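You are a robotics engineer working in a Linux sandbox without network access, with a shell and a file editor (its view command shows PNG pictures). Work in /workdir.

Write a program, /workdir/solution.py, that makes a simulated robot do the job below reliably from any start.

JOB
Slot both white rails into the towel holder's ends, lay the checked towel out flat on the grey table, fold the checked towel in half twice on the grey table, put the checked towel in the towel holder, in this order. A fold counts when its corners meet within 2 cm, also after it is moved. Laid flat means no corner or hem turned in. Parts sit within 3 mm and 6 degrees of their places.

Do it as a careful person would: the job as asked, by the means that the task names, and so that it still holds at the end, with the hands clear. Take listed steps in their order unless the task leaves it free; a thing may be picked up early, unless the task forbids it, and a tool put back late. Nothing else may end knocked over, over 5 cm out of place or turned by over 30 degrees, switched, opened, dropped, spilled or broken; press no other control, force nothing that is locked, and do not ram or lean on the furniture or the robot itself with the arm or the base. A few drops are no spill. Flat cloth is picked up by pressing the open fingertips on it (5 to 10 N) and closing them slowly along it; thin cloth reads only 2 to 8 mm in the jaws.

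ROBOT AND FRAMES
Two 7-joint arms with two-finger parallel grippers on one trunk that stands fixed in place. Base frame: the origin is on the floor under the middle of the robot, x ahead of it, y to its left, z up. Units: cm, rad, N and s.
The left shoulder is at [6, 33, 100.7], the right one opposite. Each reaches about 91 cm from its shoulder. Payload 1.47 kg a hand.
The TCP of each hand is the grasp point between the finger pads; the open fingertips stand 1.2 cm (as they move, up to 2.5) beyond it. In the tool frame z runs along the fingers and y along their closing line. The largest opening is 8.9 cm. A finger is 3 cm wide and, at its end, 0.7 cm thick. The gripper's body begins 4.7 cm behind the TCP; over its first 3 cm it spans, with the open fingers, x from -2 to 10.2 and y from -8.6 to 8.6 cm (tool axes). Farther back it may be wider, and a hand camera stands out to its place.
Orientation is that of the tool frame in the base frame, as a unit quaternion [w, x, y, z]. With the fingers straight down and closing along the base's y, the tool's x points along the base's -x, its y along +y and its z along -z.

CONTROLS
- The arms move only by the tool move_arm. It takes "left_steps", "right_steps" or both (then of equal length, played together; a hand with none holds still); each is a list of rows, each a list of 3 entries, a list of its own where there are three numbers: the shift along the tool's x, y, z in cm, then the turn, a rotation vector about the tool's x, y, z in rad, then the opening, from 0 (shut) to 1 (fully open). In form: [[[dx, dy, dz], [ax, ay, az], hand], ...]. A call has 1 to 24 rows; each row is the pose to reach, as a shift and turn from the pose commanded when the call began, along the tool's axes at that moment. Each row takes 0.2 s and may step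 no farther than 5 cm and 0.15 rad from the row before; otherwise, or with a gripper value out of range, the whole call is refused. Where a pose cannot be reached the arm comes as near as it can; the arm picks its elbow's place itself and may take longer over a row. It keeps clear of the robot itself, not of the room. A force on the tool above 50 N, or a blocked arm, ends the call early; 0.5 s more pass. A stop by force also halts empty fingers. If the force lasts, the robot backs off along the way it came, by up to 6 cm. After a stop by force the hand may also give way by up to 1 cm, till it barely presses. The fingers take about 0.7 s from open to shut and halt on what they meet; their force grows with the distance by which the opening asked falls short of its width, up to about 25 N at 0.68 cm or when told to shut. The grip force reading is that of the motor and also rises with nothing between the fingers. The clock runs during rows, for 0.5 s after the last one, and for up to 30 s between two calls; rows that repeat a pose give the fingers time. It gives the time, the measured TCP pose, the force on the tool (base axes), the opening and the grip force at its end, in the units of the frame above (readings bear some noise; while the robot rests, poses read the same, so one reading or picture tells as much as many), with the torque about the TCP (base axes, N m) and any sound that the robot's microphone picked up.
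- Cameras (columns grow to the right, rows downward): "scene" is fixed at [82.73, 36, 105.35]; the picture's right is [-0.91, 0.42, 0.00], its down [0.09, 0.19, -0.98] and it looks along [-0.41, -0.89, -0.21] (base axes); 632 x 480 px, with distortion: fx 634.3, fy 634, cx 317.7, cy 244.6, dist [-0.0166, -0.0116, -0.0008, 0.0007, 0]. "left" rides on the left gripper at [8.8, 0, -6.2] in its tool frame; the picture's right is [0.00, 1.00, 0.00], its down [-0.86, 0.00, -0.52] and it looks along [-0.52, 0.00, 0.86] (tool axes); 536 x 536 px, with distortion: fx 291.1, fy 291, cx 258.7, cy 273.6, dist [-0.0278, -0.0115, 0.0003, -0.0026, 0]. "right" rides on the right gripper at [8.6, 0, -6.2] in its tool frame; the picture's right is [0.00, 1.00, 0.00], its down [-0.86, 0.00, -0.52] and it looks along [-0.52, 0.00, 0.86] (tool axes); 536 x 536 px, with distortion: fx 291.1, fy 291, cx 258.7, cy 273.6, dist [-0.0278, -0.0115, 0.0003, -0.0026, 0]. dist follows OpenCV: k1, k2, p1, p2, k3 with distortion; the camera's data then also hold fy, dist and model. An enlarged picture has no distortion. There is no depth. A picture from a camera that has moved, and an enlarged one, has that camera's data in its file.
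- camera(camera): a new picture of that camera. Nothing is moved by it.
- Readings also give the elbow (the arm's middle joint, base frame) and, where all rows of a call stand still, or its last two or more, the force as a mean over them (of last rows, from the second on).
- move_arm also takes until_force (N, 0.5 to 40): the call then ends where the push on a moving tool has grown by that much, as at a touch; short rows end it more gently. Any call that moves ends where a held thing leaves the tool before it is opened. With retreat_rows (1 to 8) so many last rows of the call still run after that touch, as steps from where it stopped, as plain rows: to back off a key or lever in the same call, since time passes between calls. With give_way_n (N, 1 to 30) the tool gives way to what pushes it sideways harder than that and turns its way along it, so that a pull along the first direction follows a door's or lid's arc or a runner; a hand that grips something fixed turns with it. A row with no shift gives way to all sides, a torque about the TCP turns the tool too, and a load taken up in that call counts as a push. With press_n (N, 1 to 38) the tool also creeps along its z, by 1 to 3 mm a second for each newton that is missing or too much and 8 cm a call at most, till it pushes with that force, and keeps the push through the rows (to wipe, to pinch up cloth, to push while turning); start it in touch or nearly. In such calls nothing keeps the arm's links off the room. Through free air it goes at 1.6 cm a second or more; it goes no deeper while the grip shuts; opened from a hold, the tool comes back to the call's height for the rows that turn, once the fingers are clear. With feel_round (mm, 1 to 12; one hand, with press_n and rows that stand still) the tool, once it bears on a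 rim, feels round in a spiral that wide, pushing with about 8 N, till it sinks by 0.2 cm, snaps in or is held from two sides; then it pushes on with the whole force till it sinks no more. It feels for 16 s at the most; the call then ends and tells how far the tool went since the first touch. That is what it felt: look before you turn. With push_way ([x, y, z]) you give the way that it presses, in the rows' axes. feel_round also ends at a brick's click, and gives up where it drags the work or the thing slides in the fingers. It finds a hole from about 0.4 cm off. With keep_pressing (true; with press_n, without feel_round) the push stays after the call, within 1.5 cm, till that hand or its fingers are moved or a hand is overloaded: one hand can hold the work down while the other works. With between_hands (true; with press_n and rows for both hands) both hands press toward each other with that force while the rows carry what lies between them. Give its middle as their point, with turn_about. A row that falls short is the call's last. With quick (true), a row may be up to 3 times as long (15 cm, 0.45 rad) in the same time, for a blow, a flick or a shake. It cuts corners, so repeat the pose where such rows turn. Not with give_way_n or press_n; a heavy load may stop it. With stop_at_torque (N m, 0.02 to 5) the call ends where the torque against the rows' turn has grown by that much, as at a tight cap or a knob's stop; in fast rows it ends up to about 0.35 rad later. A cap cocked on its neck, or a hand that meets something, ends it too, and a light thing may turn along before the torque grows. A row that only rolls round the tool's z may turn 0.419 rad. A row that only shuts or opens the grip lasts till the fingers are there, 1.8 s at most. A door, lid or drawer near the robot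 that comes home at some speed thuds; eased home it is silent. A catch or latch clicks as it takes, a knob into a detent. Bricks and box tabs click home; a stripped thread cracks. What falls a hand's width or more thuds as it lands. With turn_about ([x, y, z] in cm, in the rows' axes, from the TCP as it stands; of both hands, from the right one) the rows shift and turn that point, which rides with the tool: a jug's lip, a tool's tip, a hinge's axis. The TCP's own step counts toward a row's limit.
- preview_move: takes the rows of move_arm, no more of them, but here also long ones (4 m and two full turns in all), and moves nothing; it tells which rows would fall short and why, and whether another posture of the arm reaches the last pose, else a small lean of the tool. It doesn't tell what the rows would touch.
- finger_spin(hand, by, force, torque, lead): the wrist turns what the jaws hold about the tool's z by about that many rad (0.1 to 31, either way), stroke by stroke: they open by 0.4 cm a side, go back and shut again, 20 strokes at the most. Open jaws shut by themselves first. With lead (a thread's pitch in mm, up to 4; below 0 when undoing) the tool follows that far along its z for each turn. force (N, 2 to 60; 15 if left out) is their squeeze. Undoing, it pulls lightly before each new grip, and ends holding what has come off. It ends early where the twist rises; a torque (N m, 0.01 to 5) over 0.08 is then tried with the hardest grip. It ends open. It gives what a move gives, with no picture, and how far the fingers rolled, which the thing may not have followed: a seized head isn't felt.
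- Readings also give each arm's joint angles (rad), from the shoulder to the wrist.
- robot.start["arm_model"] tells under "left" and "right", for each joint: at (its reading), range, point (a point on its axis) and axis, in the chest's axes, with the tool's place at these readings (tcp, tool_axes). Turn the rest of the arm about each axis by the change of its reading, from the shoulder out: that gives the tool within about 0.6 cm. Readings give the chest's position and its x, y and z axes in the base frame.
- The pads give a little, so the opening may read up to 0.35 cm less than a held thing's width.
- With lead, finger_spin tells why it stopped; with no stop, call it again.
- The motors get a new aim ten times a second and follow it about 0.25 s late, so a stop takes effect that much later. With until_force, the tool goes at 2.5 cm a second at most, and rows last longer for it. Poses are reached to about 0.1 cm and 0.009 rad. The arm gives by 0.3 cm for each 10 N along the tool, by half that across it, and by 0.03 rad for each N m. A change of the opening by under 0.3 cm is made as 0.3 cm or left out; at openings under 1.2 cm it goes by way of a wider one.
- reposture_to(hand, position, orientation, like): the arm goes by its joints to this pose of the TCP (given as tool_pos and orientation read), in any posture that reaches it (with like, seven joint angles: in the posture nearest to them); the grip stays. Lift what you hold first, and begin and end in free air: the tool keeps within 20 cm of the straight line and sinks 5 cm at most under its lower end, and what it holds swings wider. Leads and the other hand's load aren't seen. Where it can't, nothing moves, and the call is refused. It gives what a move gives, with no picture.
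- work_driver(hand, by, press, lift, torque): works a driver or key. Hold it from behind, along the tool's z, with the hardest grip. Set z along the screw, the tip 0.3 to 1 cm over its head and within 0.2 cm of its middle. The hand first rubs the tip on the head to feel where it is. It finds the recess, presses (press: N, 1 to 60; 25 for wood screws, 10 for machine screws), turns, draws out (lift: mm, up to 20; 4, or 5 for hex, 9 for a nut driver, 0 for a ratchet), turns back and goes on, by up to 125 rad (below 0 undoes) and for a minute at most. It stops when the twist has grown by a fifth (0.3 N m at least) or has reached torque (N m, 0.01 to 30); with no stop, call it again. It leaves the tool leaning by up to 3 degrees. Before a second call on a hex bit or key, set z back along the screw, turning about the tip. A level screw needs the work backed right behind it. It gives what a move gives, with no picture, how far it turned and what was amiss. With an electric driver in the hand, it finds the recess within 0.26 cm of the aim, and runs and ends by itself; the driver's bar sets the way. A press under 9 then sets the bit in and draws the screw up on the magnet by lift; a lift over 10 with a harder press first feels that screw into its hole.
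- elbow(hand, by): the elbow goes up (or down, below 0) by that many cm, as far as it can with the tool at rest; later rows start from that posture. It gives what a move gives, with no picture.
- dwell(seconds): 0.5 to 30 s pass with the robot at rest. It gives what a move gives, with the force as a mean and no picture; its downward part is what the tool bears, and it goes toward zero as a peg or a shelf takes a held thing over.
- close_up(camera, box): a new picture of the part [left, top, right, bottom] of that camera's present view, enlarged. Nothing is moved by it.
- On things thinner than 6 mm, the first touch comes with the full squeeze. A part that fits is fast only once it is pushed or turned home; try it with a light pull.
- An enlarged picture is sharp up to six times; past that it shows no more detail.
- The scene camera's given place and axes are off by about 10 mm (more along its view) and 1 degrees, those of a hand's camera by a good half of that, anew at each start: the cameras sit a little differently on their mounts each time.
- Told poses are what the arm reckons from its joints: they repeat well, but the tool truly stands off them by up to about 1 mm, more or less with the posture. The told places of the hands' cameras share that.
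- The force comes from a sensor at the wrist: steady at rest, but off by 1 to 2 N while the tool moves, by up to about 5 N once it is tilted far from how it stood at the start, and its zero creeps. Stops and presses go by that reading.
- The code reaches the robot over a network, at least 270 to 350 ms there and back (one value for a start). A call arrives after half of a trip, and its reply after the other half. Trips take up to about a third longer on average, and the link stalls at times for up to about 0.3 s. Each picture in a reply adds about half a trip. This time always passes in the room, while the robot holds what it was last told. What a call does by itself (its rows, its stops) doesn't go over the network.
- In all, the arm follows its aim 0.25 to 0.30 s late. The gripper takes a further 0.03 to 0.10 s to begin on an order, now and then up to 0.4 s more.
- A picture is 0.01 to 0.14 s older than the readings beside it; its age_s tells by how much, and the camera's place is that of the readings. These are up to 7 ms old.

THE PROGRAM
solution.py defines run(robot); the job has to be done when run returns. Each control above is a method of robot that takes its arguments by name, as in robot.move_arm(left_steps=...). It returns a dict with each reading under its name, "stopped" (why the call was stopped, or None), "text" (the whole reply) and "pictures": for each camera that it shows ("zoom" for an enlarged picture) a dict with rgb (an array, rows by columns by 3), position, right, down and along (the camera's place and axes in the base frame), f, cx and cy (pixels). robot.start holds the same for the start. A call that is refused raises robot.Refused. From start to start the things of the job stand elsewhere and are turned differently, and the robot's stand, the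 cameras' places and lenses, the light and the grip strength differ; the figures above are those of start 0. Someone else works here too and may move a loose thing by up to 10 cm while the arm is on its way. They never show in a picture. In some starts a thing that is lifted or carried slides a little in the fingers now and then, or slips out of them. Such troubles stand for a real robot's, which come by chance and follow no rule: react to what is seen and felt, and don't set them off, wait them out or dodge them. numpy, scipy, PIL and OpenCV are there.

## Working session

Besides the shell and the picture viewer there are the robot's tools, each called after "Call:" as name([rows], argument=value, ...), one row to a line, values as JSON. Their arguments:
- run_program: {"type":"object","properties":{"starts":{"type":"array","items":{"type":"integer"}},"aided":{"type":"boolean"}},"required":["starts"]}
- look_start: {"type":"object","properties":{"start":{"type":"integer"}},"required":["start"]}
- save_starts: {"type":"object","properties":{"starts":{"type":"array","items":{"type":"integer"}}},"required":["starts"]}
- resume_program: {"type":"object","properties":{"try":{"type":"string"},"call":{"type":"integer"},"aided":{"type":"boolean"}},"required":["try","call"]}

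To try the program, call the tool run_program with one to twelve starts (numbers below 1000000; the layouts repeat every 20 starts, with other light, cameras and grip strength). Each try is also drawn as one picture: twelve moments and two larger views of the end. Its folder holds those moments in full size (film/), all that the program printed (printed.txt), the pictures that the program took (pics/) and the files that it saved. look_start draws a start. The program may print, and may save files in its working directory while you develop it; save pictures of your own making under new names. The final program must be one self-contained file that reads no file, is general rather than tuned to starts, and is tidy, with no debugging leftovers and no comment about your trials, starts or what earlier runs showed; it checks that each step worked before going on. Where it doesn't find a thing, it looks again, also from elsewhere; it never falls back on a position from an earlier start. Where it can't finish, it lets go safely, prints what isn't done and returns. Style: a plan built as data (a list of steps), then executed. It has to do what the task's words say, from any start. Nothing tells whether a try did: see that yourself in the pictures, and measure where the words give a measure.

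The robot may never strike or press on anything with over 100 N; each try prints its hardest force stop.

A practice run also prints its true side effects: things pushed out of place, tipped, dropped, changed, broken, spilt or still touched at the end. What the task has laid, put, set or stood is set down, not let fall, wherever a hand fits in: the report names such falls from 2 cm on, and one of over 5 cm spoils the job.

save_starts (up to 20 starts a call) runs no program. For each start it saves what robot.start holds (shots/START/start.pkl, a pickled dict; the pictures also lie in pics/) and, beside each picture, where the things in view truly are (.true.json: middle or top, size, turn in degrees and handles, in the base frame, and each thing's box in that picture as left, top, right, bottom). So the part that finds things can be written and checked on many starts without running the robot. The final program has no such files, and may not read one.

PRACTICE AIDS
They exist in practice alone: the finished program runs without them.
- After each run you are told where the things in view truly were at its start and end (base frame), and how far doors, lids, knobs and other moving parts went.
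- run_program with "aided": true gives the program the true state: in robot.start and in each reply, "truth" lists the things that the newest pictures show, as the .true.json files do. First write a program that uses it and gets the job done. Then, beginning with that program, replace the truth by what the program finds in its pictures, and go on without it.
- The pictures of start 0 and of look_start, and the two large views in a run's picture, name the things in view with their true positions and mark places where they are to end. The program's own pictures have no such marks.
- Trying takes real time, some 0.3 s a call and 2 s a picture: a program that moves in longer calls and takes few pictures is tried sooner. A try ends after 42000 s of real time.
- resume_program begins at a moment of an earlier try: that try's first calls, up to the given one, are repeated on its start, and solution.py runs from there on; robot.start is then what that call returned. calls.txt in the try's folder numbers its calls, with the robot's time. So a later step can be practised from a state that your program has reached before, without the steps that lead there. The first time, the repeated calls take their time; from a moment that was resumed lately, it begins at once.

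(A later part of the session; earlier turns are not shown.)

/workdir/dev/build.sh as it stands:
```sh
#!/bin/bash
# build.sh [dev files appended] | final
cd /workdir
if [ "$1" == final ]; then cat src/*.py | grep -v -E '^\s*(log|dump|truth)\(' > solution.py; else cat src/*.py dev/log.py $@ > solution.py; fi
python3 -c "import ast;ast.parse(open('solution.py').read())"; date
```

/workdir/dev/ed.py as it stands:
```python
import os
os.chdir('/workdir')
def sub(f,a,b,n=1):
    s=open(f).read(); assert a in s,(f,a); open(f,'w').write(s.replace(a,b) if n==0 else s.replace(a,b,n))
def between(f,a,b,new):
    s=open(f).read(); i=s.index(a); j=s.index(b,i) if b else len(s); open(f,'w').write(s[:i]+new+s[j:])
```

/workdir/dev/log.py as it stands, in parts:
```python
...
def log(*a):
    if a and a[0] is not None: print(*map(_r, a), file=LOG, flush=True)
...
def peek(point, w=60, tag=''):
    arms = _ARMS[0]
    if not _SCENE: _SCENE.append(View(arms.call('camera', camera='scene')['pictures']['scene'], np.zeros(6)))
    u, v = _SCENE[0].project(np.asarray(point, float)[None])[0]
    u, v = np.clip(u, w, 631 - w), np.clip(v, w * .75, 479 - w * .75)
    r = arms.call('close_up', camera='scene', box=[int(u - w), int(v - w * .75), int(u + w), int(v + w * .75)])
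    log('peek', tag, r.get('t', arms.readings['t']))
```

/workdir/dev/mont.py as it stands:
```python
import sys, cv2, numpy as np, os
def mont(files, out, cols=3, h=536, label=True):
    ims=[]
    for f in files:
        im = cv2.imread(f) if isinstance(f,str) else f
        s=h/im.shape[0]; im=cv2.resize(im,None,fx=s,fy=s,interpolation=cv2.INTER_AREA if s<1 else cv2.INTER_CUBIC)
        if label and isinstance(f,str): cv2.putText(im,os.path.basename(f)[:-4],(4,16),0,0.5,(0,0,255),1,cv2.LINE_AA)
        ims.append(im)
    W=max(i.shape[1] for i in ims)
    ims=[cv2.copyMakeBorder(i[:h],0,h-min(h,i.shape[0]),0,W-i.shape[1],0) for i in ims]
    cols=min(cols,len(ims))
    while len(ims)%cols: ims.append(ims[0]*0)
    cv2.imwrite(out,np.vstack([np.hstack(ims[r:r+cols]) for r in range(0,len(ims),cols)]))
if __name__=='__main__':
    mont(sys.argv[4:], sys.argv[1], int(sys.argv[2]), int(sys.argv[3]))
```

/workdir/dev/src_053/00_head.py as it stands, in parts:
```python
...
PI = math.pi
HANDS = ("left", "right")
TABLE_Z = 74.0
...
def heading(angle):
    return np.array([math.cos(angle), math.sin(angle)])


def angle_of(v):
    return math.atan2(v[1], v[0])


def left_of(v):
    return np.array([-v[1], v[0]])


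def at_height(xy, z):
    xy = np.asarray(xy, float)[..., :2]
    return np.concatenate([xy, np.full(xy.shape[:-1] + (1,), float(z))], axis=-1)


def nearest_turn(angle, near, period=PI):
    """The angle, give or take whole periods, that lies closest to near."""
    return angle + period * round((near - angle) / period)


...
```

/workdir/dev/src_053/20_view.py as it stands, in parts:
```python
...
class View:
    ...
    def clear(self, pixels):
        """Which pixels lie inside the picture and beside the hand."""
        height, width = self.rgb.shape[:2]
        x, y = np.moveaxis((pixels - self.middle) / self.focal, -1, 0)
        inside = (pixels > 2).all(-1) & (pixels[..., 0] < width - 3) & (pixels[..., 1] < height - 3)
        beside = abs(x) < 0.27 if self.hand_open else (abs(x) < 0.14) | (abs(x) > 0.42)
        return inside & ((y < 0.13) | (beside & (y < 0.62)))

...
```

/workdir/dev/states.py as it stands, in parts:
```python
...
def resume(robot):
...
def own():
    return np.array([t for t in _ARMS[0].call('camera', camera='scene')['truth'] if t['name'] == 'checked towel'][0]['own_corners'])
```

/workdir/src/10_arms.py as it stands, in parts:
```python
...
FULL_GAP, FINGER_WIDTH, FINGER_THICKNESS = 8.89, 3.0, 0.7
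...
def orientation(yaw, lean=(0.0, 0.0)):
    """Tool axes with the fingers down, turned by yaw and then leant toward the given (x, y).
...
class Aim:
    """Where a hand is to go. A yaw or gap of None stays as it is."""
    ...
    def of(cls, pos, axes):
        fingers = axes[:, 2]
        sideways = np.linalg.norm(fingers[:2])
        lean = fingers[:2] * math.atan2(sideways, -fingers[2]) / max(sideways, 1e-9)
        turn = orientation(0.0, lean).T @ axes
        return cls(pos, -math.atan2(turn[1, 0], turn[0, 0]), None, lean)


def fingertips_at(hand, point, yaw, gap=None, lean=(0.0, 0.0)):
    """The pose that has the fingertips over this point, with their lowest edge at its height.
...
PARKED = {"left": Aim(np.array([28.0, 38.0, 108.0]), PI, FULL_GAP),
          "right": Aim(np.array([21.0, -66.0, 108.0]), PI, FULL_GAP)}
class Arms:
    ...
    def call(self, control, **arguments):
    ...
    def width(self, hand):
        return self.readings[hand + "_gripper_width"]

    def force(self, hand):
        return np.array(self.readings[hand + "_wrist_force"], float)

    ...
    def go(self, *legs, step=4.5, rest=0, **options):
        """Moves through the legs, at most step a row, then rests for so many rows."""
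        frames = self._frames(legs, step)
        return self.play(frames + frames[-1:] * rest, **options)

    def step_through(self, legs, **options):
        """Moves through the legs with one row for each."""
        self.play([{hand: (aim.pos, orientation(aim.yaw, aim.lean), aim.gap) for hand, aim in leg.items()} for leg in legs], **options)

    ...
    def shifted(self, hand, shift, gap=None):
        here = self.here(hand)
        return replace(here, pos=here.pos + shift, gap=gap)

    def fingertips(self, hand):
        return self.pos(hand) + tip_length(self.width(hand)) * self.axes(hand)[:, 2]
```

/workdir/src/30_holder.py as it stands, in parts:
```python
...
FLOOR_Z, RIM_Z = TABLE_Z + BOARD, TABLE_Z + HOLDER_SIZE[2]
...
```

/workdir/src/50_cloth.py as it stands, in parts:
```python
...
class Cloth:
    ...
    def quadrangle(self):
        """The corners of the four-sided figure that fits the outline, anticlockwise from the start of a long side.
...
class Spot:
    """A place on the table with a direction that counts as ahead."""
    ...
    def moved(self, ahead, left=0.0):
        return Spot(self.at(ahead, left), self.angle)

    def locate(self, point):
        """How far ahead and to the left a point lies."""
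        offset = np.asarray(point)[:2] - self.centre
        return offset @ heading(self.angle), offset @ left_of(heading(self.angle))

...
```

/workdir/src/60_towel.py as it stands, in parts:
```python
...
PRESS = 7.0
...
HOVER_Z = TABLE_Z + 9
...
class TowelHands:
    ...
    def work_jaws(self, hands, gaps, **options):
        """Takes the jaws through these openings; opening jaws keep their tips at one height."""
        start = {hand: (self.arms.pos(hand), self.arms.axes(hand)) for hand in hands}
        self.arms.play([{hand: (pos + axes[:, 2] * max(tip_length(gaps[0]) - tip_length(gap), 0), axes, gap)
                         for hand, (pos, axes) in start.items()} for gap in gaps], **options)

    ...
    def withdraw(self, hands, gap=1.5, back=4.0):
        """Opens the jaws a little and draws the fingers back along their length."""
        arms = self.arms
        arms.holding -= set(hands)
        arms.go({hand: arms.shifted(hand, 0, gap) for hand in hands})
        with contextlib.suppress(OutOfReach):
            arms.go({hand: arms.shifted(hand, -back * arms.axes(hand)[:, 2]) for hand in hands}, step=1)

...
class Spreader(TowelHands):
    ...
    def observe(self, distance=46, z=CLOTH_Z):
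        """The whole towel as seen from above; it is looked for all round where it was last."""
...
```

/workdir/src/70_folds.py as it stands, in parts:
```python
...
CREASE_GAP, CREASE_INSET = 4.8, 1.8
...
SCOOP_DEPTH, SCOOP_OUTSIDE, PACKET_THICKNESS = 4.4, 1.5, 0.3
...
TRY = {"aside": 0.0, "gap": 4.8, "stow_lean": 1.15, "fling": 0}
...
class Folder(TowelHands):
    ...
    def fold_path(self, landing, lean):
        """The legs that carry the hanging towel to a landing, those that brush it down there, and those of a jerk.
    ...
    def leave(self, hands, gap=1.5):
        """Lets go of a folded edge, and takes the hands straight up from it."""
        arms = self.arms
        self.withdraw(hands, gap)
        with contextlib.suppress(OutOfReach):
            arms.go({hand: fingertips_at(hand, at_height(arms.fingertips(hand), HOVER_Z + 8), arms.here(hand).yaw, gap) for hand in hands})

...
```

View /workdir/tmp/m.png

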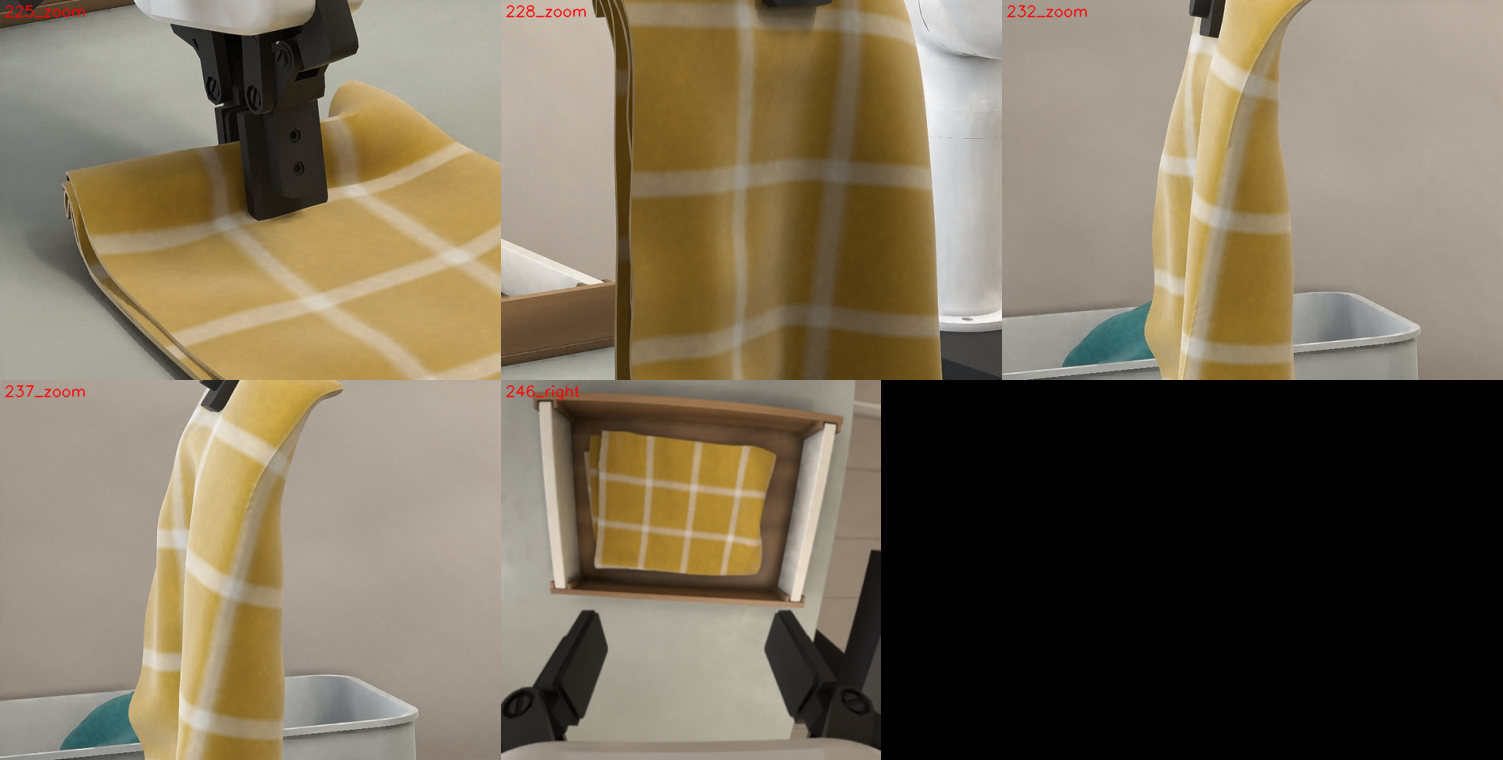

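```bash
cd /workdir
cat > dev/h16.py <<'E'
def rel(fo, tag, s):
    C = own()
    L = np.array([[*s.locate(c), c[2] - 74] for c in C])
    log(tag, 'x', L[:, 0].round(1), 'y', L[:, 1].round(1), 'z', L[:, 2].round(1), 'max', max(np.linalg.norm(a - b) for a in C for b in C), fo.arms.width('left'), fo.arms.force('left'))
def run(robot):
    n, plan, arms, eye, work, sp, fo = resume(robot)
    arms.gap = dict.fromkeys(HANDS, 0.0); arms.holding = set(HANDS)
    TRY.update(fling=1)
    landing = Spot(np.array([56., -17.]), 0.0)
    carry, brush, jerk = fo.fold_path(landing, 1.3)
    arms.go(carry[0], step=2.5); arms.go(*carry[1:], step=2, rest=3); arms.go(*brush, step=2); arms.step_through(jerk, quick=True)
    base = landing.moved(-(fo.flap - 1.2) / 2, fo.half + CREASE_INSET)
    rel(fo, 'landed', base)
    fo.leave(['right']); arms.go({'right': PARKED['right']})
    turn = fo.turns['left']
    def at(v, u, swing, gap, z=0.25, lean=LEAN):
        a = base.angle - swing
        return {'left': fingertips_at('left', at_height(base.at(v, -u), TABLE_Z + z), a + turn, gap, lean * heading(a))}
    arms.holding.clear()
    arms.go(at(0, 1.8, 0, GAP), rest=2); rel(fo, 'opened', base); peek(arms.fingertips('left') + [4, 0, 2], 100)
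    arms.go(at(0.8, 2.4, PI / 4, GAP), at(2.2, DEPTH, PI / 2, GAP), step=0.7); rel(fo, 'turned', base); peek(arms.fingertips('left') + [2, 0, 2], 100)
    arms.call('camera', camera='left')
    arms.go(at(5.5, DEPTH, PI / 2, GAP), step=0.7); rel(fo, 'half', base); arms.call('camera', camera='left')
    arms.go(at(END, DEPTH, PI / 2, GAP), step=0.7); rel(fo, 'slid', base); peek(arms.fingertips('left') + [0, 0, 2], 100)
    arms.go(at(END, DEPTH, PI / 2, 0.0), rest=1); rel(fo, 'shut', base); arms.call('camera', camera='left')
    drop = 23.6 - DEPTH
    arms.go(at(END, DEPTH + 1, PI / 2, 0.0, 4, 1.0), at(END, DEPTH + 4, PI / 2, 0.0, 9, 1.15), at(END, 18, PI / 2, 0.0, drop + 4, 1.15), step=2.5, rest=2)
    rel(fo, 'hang', Spot(arms.fingertips('left')[:2], -PI / 2)); peek(arms.fingertips('left') - [0, 0, 7], 150)
    end = Spot(np.array([44., -8.]), 0.0)
    def to(ahead, z, lean): return {'left': fingertips_at('left', at_height(end.at(ahead), TABLE_Z + z), turn, 0.0, lean * heading(0))}
    arms.go(to(drop + 8, drop + 4, 1.15), step=2.5, rest=3); peek(arms.fingertips('left') - [0, 0, 7], 150)
    arms.go(to(drop + 8, drop - 1, 1.15), to(drop - 3, drop - 6, 1.15), to(4, 4, 0.7), to(2, 2, 0.5), to(0, 1.0, 0.45), step=2)
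    rel(fo, 'down', end)
    fo.leave(['left'], 2.0); rel(fo, 'free', end)
    sp.where = end.at(8); sp.observe(26, TABLE_Z + .8)
GAP, LEAN, DEPTH, END = 1.8, 0.8, 2.8, 9.0
E
bash dev/build.sh dev/states.py dev/h16.py; python3 dev/undef.py
```

```text
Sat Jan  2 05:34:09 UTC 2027
undefined set()
unused set()
unknown attrs set()
```

Call:
resume_program(try="059_start200", call=160, aided=true)

```text
start 200: the program crashed; ended at 480 s after 27 calls; force stops 0; side effects: glass towel is still touched; picture: runs/069_start200/film.png
truly, at the start (base frame, cm): towel holder middle [51.0, -52.3, 76.5], turned -93.0 degrees; white rail middle [51.2, -48.7, 76.9], turned -3.0 degrees; white rail middle [50.8, -55.9, 76.9], turned -3.0 degrees; checked towel middle [56.0, -15.2, 76.3], its own corners [[46.2, -16.8, 74.1], [52.9, -24.6, 74.9], [69.2, -6.7, 74.1], [50.2, -18.6, 78.7]], 18% lying open; grey table top [68.5, -28.0, 74.0], turned 90.0 degrees; towel holder top [51.0, -52.3, 74.8], turned -93.0 degrees
truly, at the end (base frame, cm): towel holder middle [51.1, -52.3, 76.5], turned -93.0 degrees; white rail middle [66.7, -53.1, 76.9], turned -93.0 degrees; white rail middle [35.5, -51.4, 76.9], turned -93.0 degrees; checked towel middle [57.0, -21.9, 83.8], its own corners [[61.6, -15.5, 83.8], [58.2, -16.8, 81.0], [60.8, -15.6, 81.8], [61.6, -16.2, 82.0]], 9% lying open; grey table top [68.5, -28.0, 74.0], turned 90.0 degrees; laundry tub middle [60.1, 22.3, 78.2], turned -87.0 degrees
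Traceback (most recent call last):
  File "solution.py", line 2056, in run
    arms.go(at(END, DEPTH + 1, PI / 2, 0.0, 4, 1.0), at(END, DEPTH + 4, PI / 2, 0.0, 9, 1.15), at(END, 18, PI / 2, 0.0, drop + 4, 1.15), step=2.5, rest=2)
    ~~~~~~~^^^^^^^^^^^^^^^^^^^^^^^^^^^^^^^^^^^^^^^^^^^^^^^^^^^^^^^^^^^^^^^^^^^^^^^^^^^^^^^^^^^^^^^^^^^^^^^^^^^^^^^^^^^^^^^^^^^^^^^^^^^^^^^^^^^^^^^^^^^^^^^
  File "solution.py", line 275, in go
    return self.play(frames + frames[-1:] * rest, **options)
           ~~~~~~~~~^^^^^^^^^^^^^^^^^^^^^^^^^^^^^^^^^^^^^^^^
  File "solution.py", line 269, in play
    raise OutOfReach(next(line for line in reply["text"].splitlines() if "out of reach" in line))
<run_path>.OutOfReach: left hand out of reach, approached as far as the arm can: row 11 (row 11: joint 7 at its end (1 is at the shoulder); short by 1.3 cm and 0.0 rad)
```

```bash
cd /workdir; R=$(ls -d runs/* | tail -1); grep -v -E "^spot|moved|stow ways|peek" $R/log.txt | cut -c1-200; python3 dev/mont.py tmp/m.png 3 340 $(ls $R/pics/*zoom.png $R/pics/*left.png $R/pics/*right.png | grep -v /000_ | sort)
```

```text
landed x [14.9 14.3 15.  15.4] y [-0.1 -0.1 -0.5 -1. ] z [0.7 0.1 0.1 0.6] max 1.51 0.41 [-0.1  1.1  0.4]
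opened x [14.9 14.3 15.  15.4] y [-0.2 -0.1 -0.5 -1. ] z [0.7 0.1 0.1 0.6] max 1.51 1.81 [-0.4  1.4  0. ]
turned x [16.9 16.3 16.9 17.3] y [-1.5 -1.5 -1.9 -2.5] z [0.6 0.1 0.1 0.6] max 1.5 1.81 [-0.1  1.4 -0.1]
half x [20.  19.4 20.  20.2] y [-3.8 -3.7 -4.2 -4.8] z [0.6 0.1 0.1 0.6] max 1.45 1.81 [0.1 1.4 0.1]
slid x [22.9 22.3 22.8 22.9] y [-6.5 -6.2 -6.8 -7.5] z [0.6 0.1 0.1 0.6] max 1.52 1.81 [0.  1.2 0.5]
shut x [23.3 22.7 23.2 23.3] y [-7.1 -6.8 -7.4 -8.1] z [0.6 0.1 0.1 0.6] max 1.52 0.43 [-0.3  0.9  1.4]ls: cannot access 'runs/069_start200/pics/*right.png': No such file or directory
```

View /workdir/tmp/m.png

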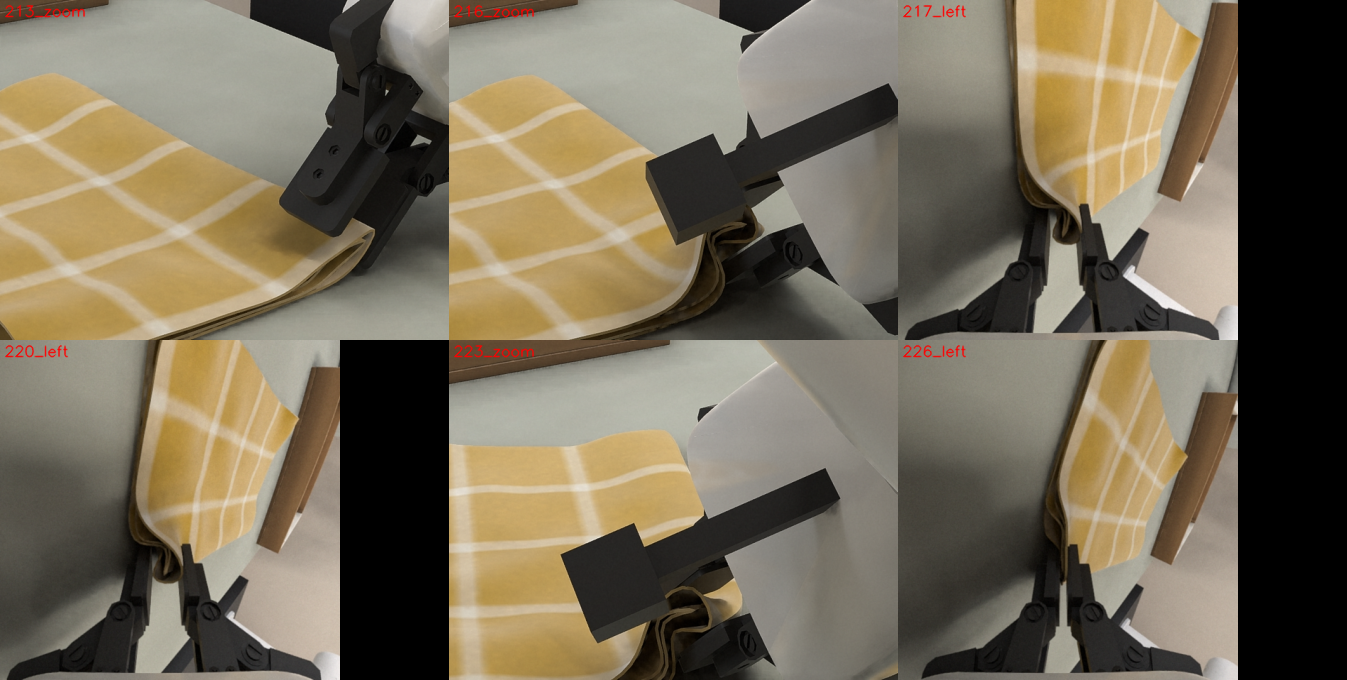

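```bash
cd /workdir
cat > dev/h17.py <<'E'
def rel(fo, tag, s):
    C = own()
    L = np.array([[*s.locate(c), c[2] - 74] for c in C])
    log(tag, 'x', L[:, 0].round(1), 'y', L[:, 1].round(1), 'z', L[:, 2].round(1), 'max', max(np.linalg.norm(a - b) for a in C for b in C), fo.arms.width('right'), fo.arms.force('right'))
def run(robot):
    n, plan, arms, eye, work, sp, fo = resume(robot)
    arms.gap = dict.fromkeys(HANDS, 0.0); arms.holding = set(HANDS)
    TRY.update(fling=1)
    landing = Spot(np.array([56., -12.]), 0.0)
    carry, brush, jerk = fo.fold_path(landing, 1.3)
    arms.go(carry[0], step=2.5); arms.go(*carry[1:], step=2, rest=3); arms.go(*brush, step=2); arms.step_through(jerk, quick=True)
    base = landing.moved(-(fo.flap - 1.2) / 2, fo.half + CREASE_INSET)
    rel(fo, 'landed', base)
    fo.leave(['right'])
    def left(v, z, gap=0.0, lean=0.75): return {'left': fingertips_at('left', at_height(base.at(v, -1.8), TABLE_Z + z), base.angle + fo.turns['left'], gap, lean * heading(base.angle))}
    def right(s, z, gap, lean):
        axes = orientation(s.angle + PI / 2, lean * heading(s.angle)) @ Rotation.from_rotvec([0, SPLAY, 0]).as_matrix()
        if axes[:2, 2] @ left_of(heading(s.angle)) < 0: axes = orientation(s.angle + PI / 2, lean * heading(s.angle)) @ Rotation.from_rotvec([0, -SPLAY, 0]).as_matrix()
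        aim = Aim.of(None, axes); aim.yaw = nearest_turn(aim.yaw, s.angle + PI / 2, 2 * PI)
        return {'right': fingertips_at('right', at_height(s.centre, TABLE_Z + z), aim.yaw, gap, aim.lean)}
    arms.go({**right(base.moved(-3, -U - 12), 12, GAP, 0.8), **left(2.5, 7)}, step=2)
    arms.go(right(base.moved(-5, -U), 2, GAP, 0.85), rest=1); arms.call('camera', camera='right')
    low = lambda gap: gap / 2 * math.cos(0.85)
    arms.go(right(base.moved(-2 + low(GAP), -U), 0.3, GAP, 0.85), right(base.moved(V + low(GAP), -U), 0.3, GAP, 0.85), step=1.2, rest=1)
    rel(fo, 'inserted', base); arms.call('camera', camera='right'); peek(arms.fingertips('right') + [2, 0, 3], 100)
    arms.step_through([right(base.moved(V + low(g), -U), 0.3 + 0.25 * (GAP - g), g, 0.85) for g in (3.6, 2.8, 2.0, 1.4)])
    fo.work_jaws(['right'], [0.0]); arms.holding.add('right')
    rel(fo, 'shut', base); arms.call('camera', camera='right')
    arms.go(left(0.5, 1.5), step=1.5); fo.withdraw(['left']); arms.go(left(-4, 12, 1.5), step=3); arms.go({'left': PARKED['left']})
    rel(fo, 'handed', base)
    drop = 16.6 - 2 - V
    a = nearest_turn(work.holder.angle + PI / 2, 0)
    middle = Spot(work.holder.centre[:2], a).moved(0, 11.8 - U)
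    rim, end = middle.moved(11.1), middle.moved(9.3 - drop)
    R, F = RIM_Z - TABLE_Z, FLOOR_Z - TABLE_Z
    for k, lean in enumerate(LEANS):
        drape = [right(rim.moved(5), R + drop - 3, 0.0, lean), right(rim.moved(-0.33 * drop), R + 0.73 * drop, 0.0, lean), right(rim.moved(-0.65 * drop), R + 0.4 * drop, 0.0, (2 * lean + .45) / 3),
                 right(end.moved(0.5), F + 3.5, 0.0, 0.6), right(end, F + 1.3, 0.0, 0.45)]
        top = right(rim.moved(5), R + drop + 3, 0.0, lean)
        if k == 0:
            arms.go(right(base.moved(V + 1, -U), 5, 0.0, 1.05), right(base.moved(V + 4, -U), 10, 0.0, lean), right(base.moved(12, -U), R + drop + 3, 0.0, lean), top, step=2.5, rest=3)
        else: arms.go(drape[3], drape[2], drape[1], top, step=2.5, rest=3)
        rel(fo, 'hang', rim.moved(5)); peek(arms.fingertips('right') - [0, 0, 6], 90)
        arms.go(*drape, step=2); rel(fo, f'{lean} DOWN', end)
    fo.leave(['right'], 2.0); rel(fo, 'free', end)
    sp.where = work.holder.centre[:2]; sp.observe(30, FLOOR_Z + .8)
GAP, U, V, SPLAY, LEANS = 4.4, 10.5, 2.2, 0.25, (1.2, 0.7)
E
bash dev/build.sh dev/states.py dev/h17.py; python3 dev/undef.py; cat > dev/pic.sh <<'E'
#!/bin/bash
cd /workdir; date; R=$(ls -d runs/* | tail -1); grep -v -E "^spot|moved|stow ways|peek" $R/log.txt | cut -c1-200; python3 dev/mont.py tmp/m.png ${1:-4} ${2:-320} $(ls $R/pics/*.png | grep -v -E "/000_|scene" | sort)
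E
chmod +x dev/pic.sh
```

```text
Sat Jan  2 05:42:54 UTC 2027
undefined set()
unused set()
unknown attrs set()
```

Call:
resume_program(try="059_start200", call=160, aided=true)

```text
start 200: the program ran to its end; ended at 521 s after 46 calls; force stops 0; side effects: none; picture: runs/070_start200/film.png
truly, at the start (base frame, cm): towel holder middle [51.0, -52.3, 76.5], turned -93.0 degrees; white rail middle [51.2, -48.7, 76.9], turned -3.0 degrees; white rail middle [50.8, -55.9, 76.9], turned -3.0 degrees; checked towel middle [56.0, -15.2, 76.3], its own corners [[46.2, -16.8, 74.1], [52.9, -24.6, 74.9], [69.2, -6.7, 74.1], [50.2, -18.6, 78.7]], 18% lying open; grey table top [68.5, -28.0, 74.0], turned 90.0 degrees; towel holder top [51.0, -52.3, 74.8], turned -93.0 degrees
truly, at the end (base frame, cm): towel holder middle [51.1, -52.3, 76.5], turned -93.0 degrees; white rail middle [66.7, -53.1, 76.9], turned -93.0 degrees; white rail middle [35.5, -51.4, 76.9], turned -93.0 degrees; checked towel middle [51.0, -47.4, 76.6], its own corners [[41.2, -37.6, 77.0], [54.5, -44.0, 75.0], [54.0, -41.8, 76.6], [44.6, -37.5, 74.4]], 23% lying open; grey table top [68.5, -28.0, 74.0], turned 90.0 degrees; towel holder top [51.1, -52.3, 74.8], turned -93.0 degrees
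```

```bash
/workdir/dev/pic.sh
```

```text
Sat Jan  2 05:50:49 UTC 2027
landed x [15.1 14.5 15.3 15.6] y [-0.3 -0.3 -0.6 -1.2] z [0.7 0.1 0.1 0.6] max 1.51 0.41 [ 0.3 -0.5 -0.7]
inserted x [14.9 14.1 14.9 15.3] y [ 0.9  0.9  0.6 -0. ] z [0.5 0.1 0.1 0.5] max 1.55 4.4 [-0.4 -0.1 -0.7]
shut x [14.5 13.7 14.6 14.9] y [1.2 1.3 0.9 0.3] z [0.5 0.1 0.1 0.5] max 1.61 0.43 [ 0.2 -0.2  0. ]
handed x [14.5 13.6 14.5 14.9] y [1.2 1.2 0.9 0.3] z [0.5 0.1 0.2 0.5] max 1.63 0.41 [ 0.3 -0.5 -0.6]
hang x [ 2.  -0.6 -0.2  0.8] y [ 4.  -1.4 -0.8  2.3] z [1.1 5.5 5.4 2.1] max 7.4 0.41 [ 1.1  0.7 -1.5]
1.2 DOWN x [17.4 11.8 12.9 18.5] y [ 8.7 -4.5 -4.6  2. ] z [2.4 1.6 2.1 3.4] max 14.33 0.41 [0.7 0.3 1.1]
hang x [-0.4 -0.3 -0.4  1.6] y [ 4.6 -2.6 -0.4  4.7] z [0.7 6.1 4.8 0.1] max 9.58 0.36 [ 1.1 -0.1 -1.4]
0.7 DOWN x [17.4 11.2 13.3 17.7] y [ 9.4 -4.3 -3.6  6. ] z [3.4 1.1 3.  0.6] max 15.16 0.41 [0.8 0.7 0.2]
free x [17.1 11.4 13.6 17.4] y [ 9.4 -4.3 -3.7  6. ] z [3.  1.  2.6 0.4] max 14.89 2.0 [ 0.2 -0.6 -0.7]
cloth [ 50.99 -46.31] 387.53 [1.3, 1.4, 1.6, 1.6]
```

View /workdir/tmp/m.png

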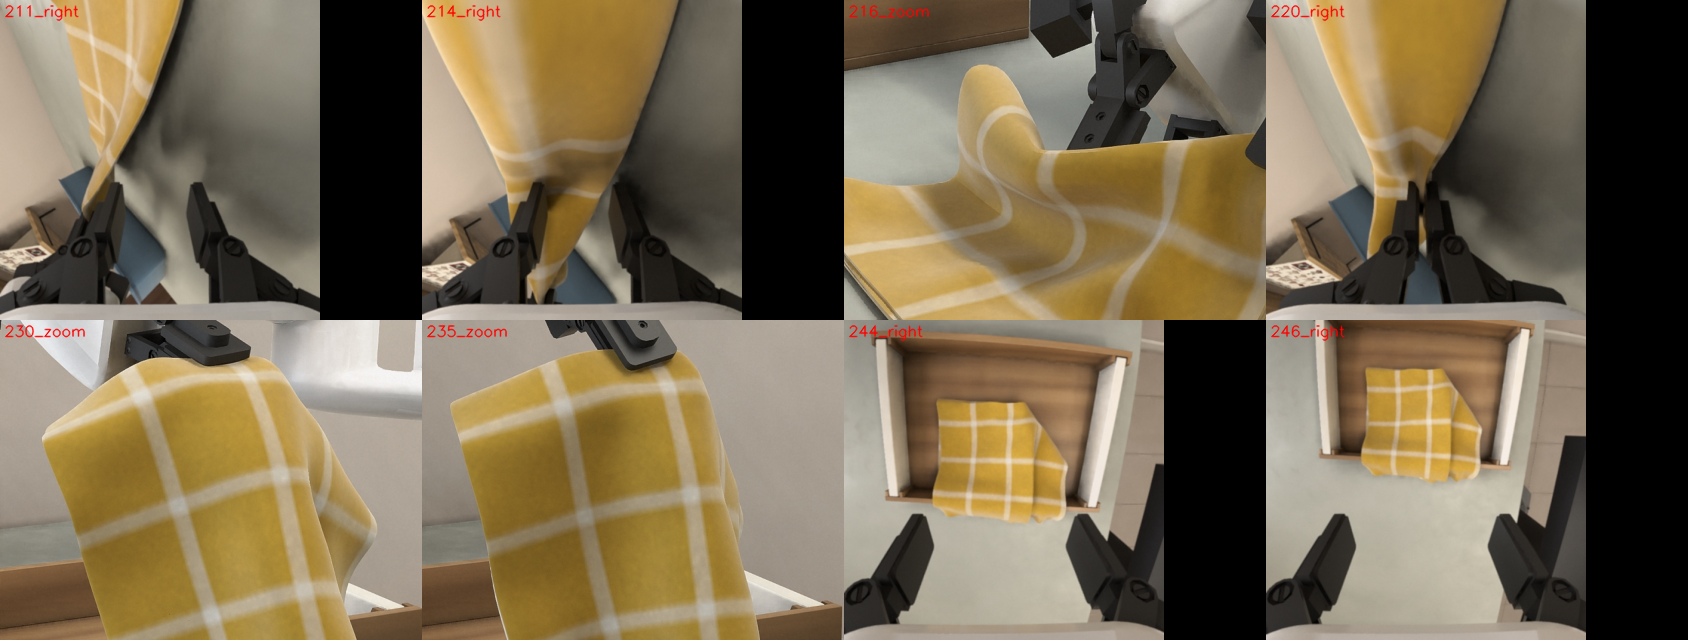

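```bash
cd /workdir; PYTHONPATH=dev python3 - <<'E'
from ed import *
f='dev/h17.py'
between(f,'    arms.go(right(base.moved(-5, -U), 2, GAP',"    fo.work_jaws(['right']",'''    def mid(v, z, gap): return right(base.moved(v, -U), max(z - (gap / 2 + .7) * math.sin(0.85) - .3, .2), gap, 0.85)
    arms.go(mid(V - 5, 3.2 + 4.4, GAP), rest=1); arms.call('camera', camera='right')
    arms.go(mid(V, 3.2, GAP), step=1.2, rest=1)
    rel(fo, 'inserted', base); arms.call('camera', camera='right'); peek(arms.fingertips('right') + [2, 0, 3], 100)
    arms.step_through([mid(V, 3.2, g) for g in (3.8, 3.0, 2.2, 1.4)])
''')
sub(f,'GAP, U, V, SPLAY, LEANS = 4.4, 10.5, 2.2','GAP, U, V, SPLAY, LEANS = 4.8, 10.5, 2.2')
sub(f,'drop = 16.6 - 2 - V','drop = 16.6 - 3.5')
E
bash dev/build.sh dev/states.py dev/h17.py
```

```text
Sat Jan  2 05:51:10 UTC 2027
```

Call:
resume_program(try="059_start200", call=160, aided=true)

```text
start 200: the program ran to its end; ended at 529 s after 44 calls; force stops 0; side effects: none; picture: runs/071_start200/film.png
truly, at the start (base frame, cm): towel holder middle [51.0, -52.3, 76.5], turned -93.0 degrees; white rail middle [51.2, -48.7, 76.9], turned -3.0 degrees; white rail middle [50.8, -55.9, 76.9], turned -3.0 degrees; checked towel middle [56.0, -15.2, 76.3], its own corners [[46.2, -16.8, 74.1], [52.9, -24.6, 74.9], [69.2, -6.7, 74.1], [50.2, -18.6, 78.7]], 18% lying open; grey table top [68.5, -28.0, 74.0], turned 90.0 degrees; towel holder top [51.0, -52.3, 74.8], turned -93.0 degrees
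truly, at the end (base frame, cm): towel holder middle [51.1, -52.3, 76.5], turned -93.0 degrees; white rail middle [66.7, -53.1, 76.9], turned -93.0 degrees; white rail middle [35.5, -51.4, 76.9], turned -93.0 degrees; checked towel middle [51.0, -51.4, 76.0], its own corners [[44.0, -43.1, 74.9], [48.9, -43.0, 74.9], [48.9, -42.7, 75.1], [48.5, -42.8, 75.2]], 20% lying open; grey table top [68.5, -28.0, 74.0], turned 90.0 degrees; towel holder top [51.1, -52.3, 74.8], turned -93.0 degrees
```

```bash
/workdir/dev/pic.sh
```

```text
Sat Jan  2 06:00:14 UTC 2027
landed x [15.2 14.6 15.2 15.7] y [-0.1 -0.1 -0.4 -0.9] z [0.6 0.1 0.1 0.6] max 1.45 0.41 [-0.1 -0.6 -0.5]
inserted x [15.1 14.4 15.1 15.5] y [ 0.4  0.4  0.1 -0.5] z [0.6 0.1 0.1 0.5] max 1.48 4.8 [ 0.   0.  -0.8]
shut x [14.7 14.  14.7 15.2] y [ 0.6  0.6  0.3 -0.3] z [0.7 0.1 0.1 0.5] max 1.55 0.41 [1.5 0.7 0.6]
handed x [14.5 13.8 14.5 15. ] y [ 0.6  0.6  0.3 -0.3] z [0.6 0.1 0.1 0.6] max 1.58 0.41 [ 0.5 -0.4 -1. ]
hang x [1.8 0.2 1.4 2.3] y [2.6 1.3 1.7 2.5] z [6.9 5.8 6.  6.3] max 2.42 0.41 [ 0.5  0.3 -1.8]
1.2 DOWN x [12.4 12.7 12.9 12.7] y [5.3 0.8 0.8 1.4] z [0.9 0.9 1.1 1.3] max 4.51 0.41 [ 0.4 -0.3 -0.1]
hang x [0.3 0.3 0.9 0.9] y [3.  0.9 1.2 2.5] z [6.6 6.  5.9 6. ] max 2.19 0.41 [ 0.9  0.  -1.5]
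0.7 DOWN x [12.5 12.8 13.1 12.9] y [6.2 1.4 1.4 1.8] z [0.9 0.9 1.1 1.2] max 4.82 0.41 [0.6 0.  0.1]
free x [12.5 12.8 13.1 13. ] y [6.3 1.4 1.4 1.8] z [0.9 0.9 1.1 1.2] max 4.92 2.0 [ 0.6 -0.4 -0.8]
cloth [ 51.58 -51.31] 322.64 [0.4, 0.5, 1.5, 1.5]
```

View /workdir/tmp/m.png

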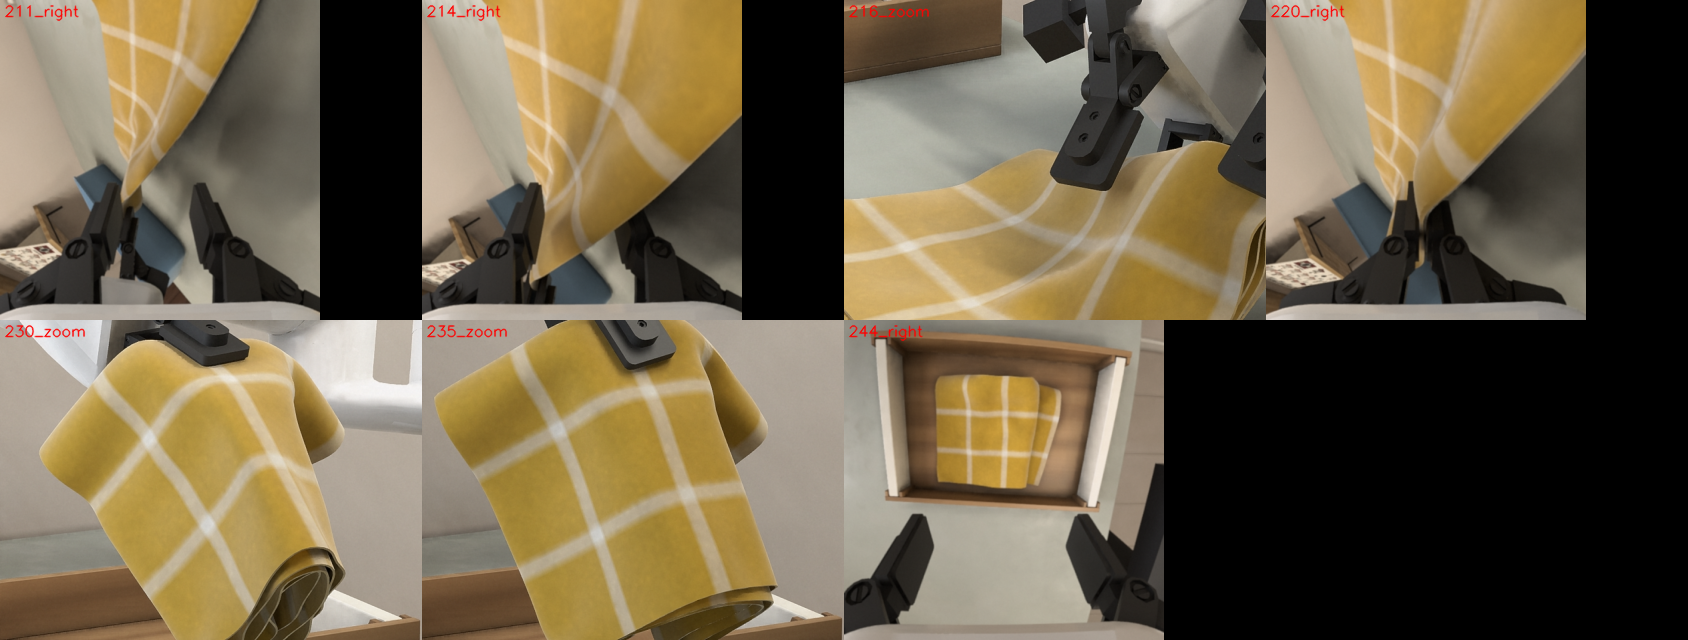

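```bash
cd /workdir
cat > dev/h18.py <<'E'
def rel(fo, tag, s):
    C = own()
    L = np.array([[*s.locate(c), c[2] - 74] for c in C])
    log(tag, 'x', L[:, 0].round(1), 'y', L[:, 1].round(1), 'z', L[:, 2].round(1), 'max', max(np.linalg.norm(a - b) for a in C for b in C), fo.arms.width('left'), fo.arms.width('right'))
def run(robot):
    n, plan, arms, eye, work, sp, fo = resume(robot)
    arms.gap = dict.fromkeys(HANDS, 0.0); arms.holding = set(HANDS)
    TRY.update(fling=1)
    landing = Spot(np.array([54., -17.]), 0.0)
    carry, brush, jerk = fo.fold_path(landing, 1.3)
    arms.go(carry[0], step=2.5); arms.go(*carry[1:], step=2, rest=3); arms.go(*brush, step=2); arms.step_through(jerk, quick=True)
    fo.leave(HANDS); sp.where = landing.centre
    corners = sp.observe(36, TABLE_Z + .6).quadrangle()[0]
    L = np.array([landing.locate(c) for c in corners]); K = corners[np.argmax(L[:, 1] - L[:, 0])]; Q = corners[np.argmax(L[:, 1] + L[:, 0])]
    base = Spot(K, angle_of(Q - K)); rel(fo, 'free', base)
    wide, edge, turn = 5.9, base.moved(0, -2.3), PI / 2
    def pose(gap, z):
        thickness = np.interp(gap, [2, wide - 1.5], [PACKET_THICKNESS + 0.15, PACKET_THICKNESS])
        return {'right': fingertips_at("right", at_height(edge.at(4.4 - gap / 2), z), edge.angle + turn, gap, math.asin(thickness / (gap + FINGER_THICKNESS)) * heading(edge.angle))}
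    arms.go(pose(wide, HOVER_Z), rest=1); arms.go(pose(wide, TABLE_Z + .4), step=1.2)
    arms.step_through([pose(gap, TABLE_Z) for gap in [wide] * 4 + [*np.linspace(wide, 1.3, 13)[1:]]], press_n=PRESS)
    fo.work_jaws(['right'], [0.0], press_n=PRESS)
    rel(fo, 'scooped', base); peek(arms.fingertips('right') + [3, 0, 1], 100)
    def helper(v, u, z, roll, gap=0.0): return {'right': fingertips_at('right', at_height(base.at(v, -u), TABLE_Z + z), base.angle + turn, gap, 0.3 * heading(base.angle) + roll * left_of(heading(base.angle)))}
    def taker(v, u, z, gap, lean=LEAN):
        a = base.angle - PI / 2
        return {'left': fingertips_at('left', at_height(base.at(v, -u), TABLE_Z + max(z - (gap / 2 + .7) * math.sin(lean), .15)), a + 3 * PI / 2, gap, lean * heading(a))}
    arms.go(helper(4.2, 3.0, 2.5, 0.3), {**helper(5.4, 5.7, 5.6, 0.7), **taker(V, -5, 14, GAP)}, step=3, rest=1)
    rel(fo, 'raised', base); peek(at_height(base.at(9, -2), 77), 100)
    arms.go(taker(V, 4.6 - 5 * math.sin(LEAN), 2.3 + 5 * math.cos(LEAN), GAP), rest=1); arms.call('camera', camera='left')
    arms.go(taker(V, 4.6, 2.3, GAP), step=1.2, rest=1); arms.call('camera', camera='left'); rel(fo, 'inserted', base)
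    arms.step_through([taker(V, 4.6, 2.3, g) for g in (3.8, 3.0, 2.2, 1.4)]); fo.work_jaws(['left'], [0.0])
    rel(fo, 'shut', base); arms.call('camera', camera='left')
    fo.withdraw(['right'], 2.5); arms.go({'right': arms.shifted('right', np.array([0, -8, 10]))}, {'right': PARKED['right']})
    rel(fo, 'handed', base); arms.call('camera', camera='left')
    drop = 23.6 - 3.7
    def to(p, a, z, lean): return {'left': fingertips_at('left', at_height(p, TABLE_Z + z), a + 3 * PI / 2, 0.0, lean * heading(a))}
    a = base.angle - PI / 2; end = Spot(np.array([40., 0.]), -0.9)
    arms.go(to(base.at(V, -6), a, 6, 0.9), to(base.at(V, -9), a + .1, 12, 1.15), to(base.at(V - 2, -13), end.angle, drop + 3, 1.15), to(end.at(drop + 4), end.angle, drop + 3, 1.15), step=2.5, rest=3)
    rel(fo, 'hang', Spot(arms.fingertips('left')[:2], end.angle)); peek(arms.fingertips('left') - [0, 0, 8], 170)
    arms.go(*[to(end.at(ahead), end.angle, z, lean) for ahead, z, lean in ((drop + 4, drop - 1, 1.15), (drop - 5, drop - 6, 1.15), (4, 4, 0.7), (2, 2, 0.5), (0, 1.0, 0.45))], step=2)
    rel(fo, 'down', end)
    fo.leave(['left'], 2.0); rel(fo, 'free', end)
    sp.where = end.at(8); sp.observe(26, TABLE_Z + .8)
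GAP, LEAN, V = 4.8, 0.65, 12.0
E
bash dev/build.sh dev/states.py dev/h18.py; python3 dev/undef.py
```

```text
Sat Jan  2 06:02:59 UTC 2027
undefined set()
unused set()
unknown attrs set()
```

Call:
resume_program(try="059_start200", call=160, aided=true)

```text
start 200: the program ran to its end; ended at 537 s after 50 calls; force stops 0; side effects: none; picture: runs/072_start200/film.png
truly, at the start (base frame, cm): towel holder middle [51.0, -52.3, 76.5], turned -93.0 degrees; white rail middle [51.2, -48.7, 76.9], turned -3.0 degrees; white rail middle [50.8, -55.9, 76.9], turned -3.0 degrees; checked towel middle [56.0, -15.2, 76.3], its own corners [[46.2, -16.8, 74.1], [52.9, -24.6, 74.9], [69.2, -6.7, 74.1], [50.2, -18.6, 78.7]], 18% lying open; grey table top [68.5, -28.0, 74.0], turned 90.0 degrees; towel holder top [51.0, -52.3, 74.8], turned -93.0 degrees
truly, at the end (base frame, cm): towel holder middle [51.1, -52.3, 76.5], turned -93.0 degrees; white rail middle [66.7, -53.1, 76.9], turned -93.0 degrees; white rail middle [35.5, -51.4, 76.9], turned -93.0 degrees; checked towel middle [43.6, -9.3, 75.1], its own corners [[41.2, 5.6, 74.1], [47.1, -5.2, 74.2], [43.8, 3.2, 74.1], [43.5, -1.9, 74.2]], 24% lying open; grey table top [68.5, -28.0, 74.0], turned 90.0 degrees; laundry tub middle [60.1, 22.3, 78.2], turned -87.0 degrees
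```

```bash
/workdir/dev/pic.sh
```

```text
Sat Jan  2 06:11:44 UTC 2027
cloth [ 52.91 -16.91] 406.94 [0.3, 0.3, 0.4, 0.5]
free x [16.7 16.1 16.9 17.3] y [-0.2 -0.1 -0.5 -1.1] z [0.7 0.1 0.1 0.6] max 1.58 8.88 8.88
scooped x [17.  17.6 18.3 18.7] y [ 0.  -0.6 -1.  -1.6] z [0.5 0.1 0.1 0.5] max 2.33 8.88 0.56
raised x [15.8 16.8 17.5 17.9] y [-0.  -0.5 -0.8 -1.5] z [1.8 0.1 0.4 0.6] max 2.79 4.76 0.52
inserted x [15.4 16.2 16.4 16.9] y [-0.6 -0.7 -1.2 -1.8] z [1.2 0.1 0.2 0.5] max 1.99 4.76 0.52
shut x [16.  16.2 15.4 15.3] y [-1.7 -0.8 -1.6 -2.1] z [3.3 0.1 0.3 0.4] max 3.33 0.36 0.52
handed x [16.1 16.2 15.3 15.3] y [-1.7 -0.8 -1.6 -2.1] z [3.4 0.1 0.3 0.4] max 3.42 0.36 8.88
hang x [ -3.2 -11.4  -0.6  -1.8] y [ 4.5  0.1  3.2 -1.3] z [23.9  1.5 18.3 19.3] max 24.24 0.36 8.88
down x [-1.9  8.4 -0.1  3.6] y [4.5 2.4 4.8 1.3] z [4.4 0.3 0.1 0.2] max 11.32 0.41 8.88
free x [-3.6  8.5 -0.1  3.7] y [4.4 2.3 5.  1.6] z [0.1 0.2 0.1 0.2] max 12.31 2.0 8.88
cloth [43.98 -9.25] 374.32 [0.6, 0.9, 1.1, 1.5]
```

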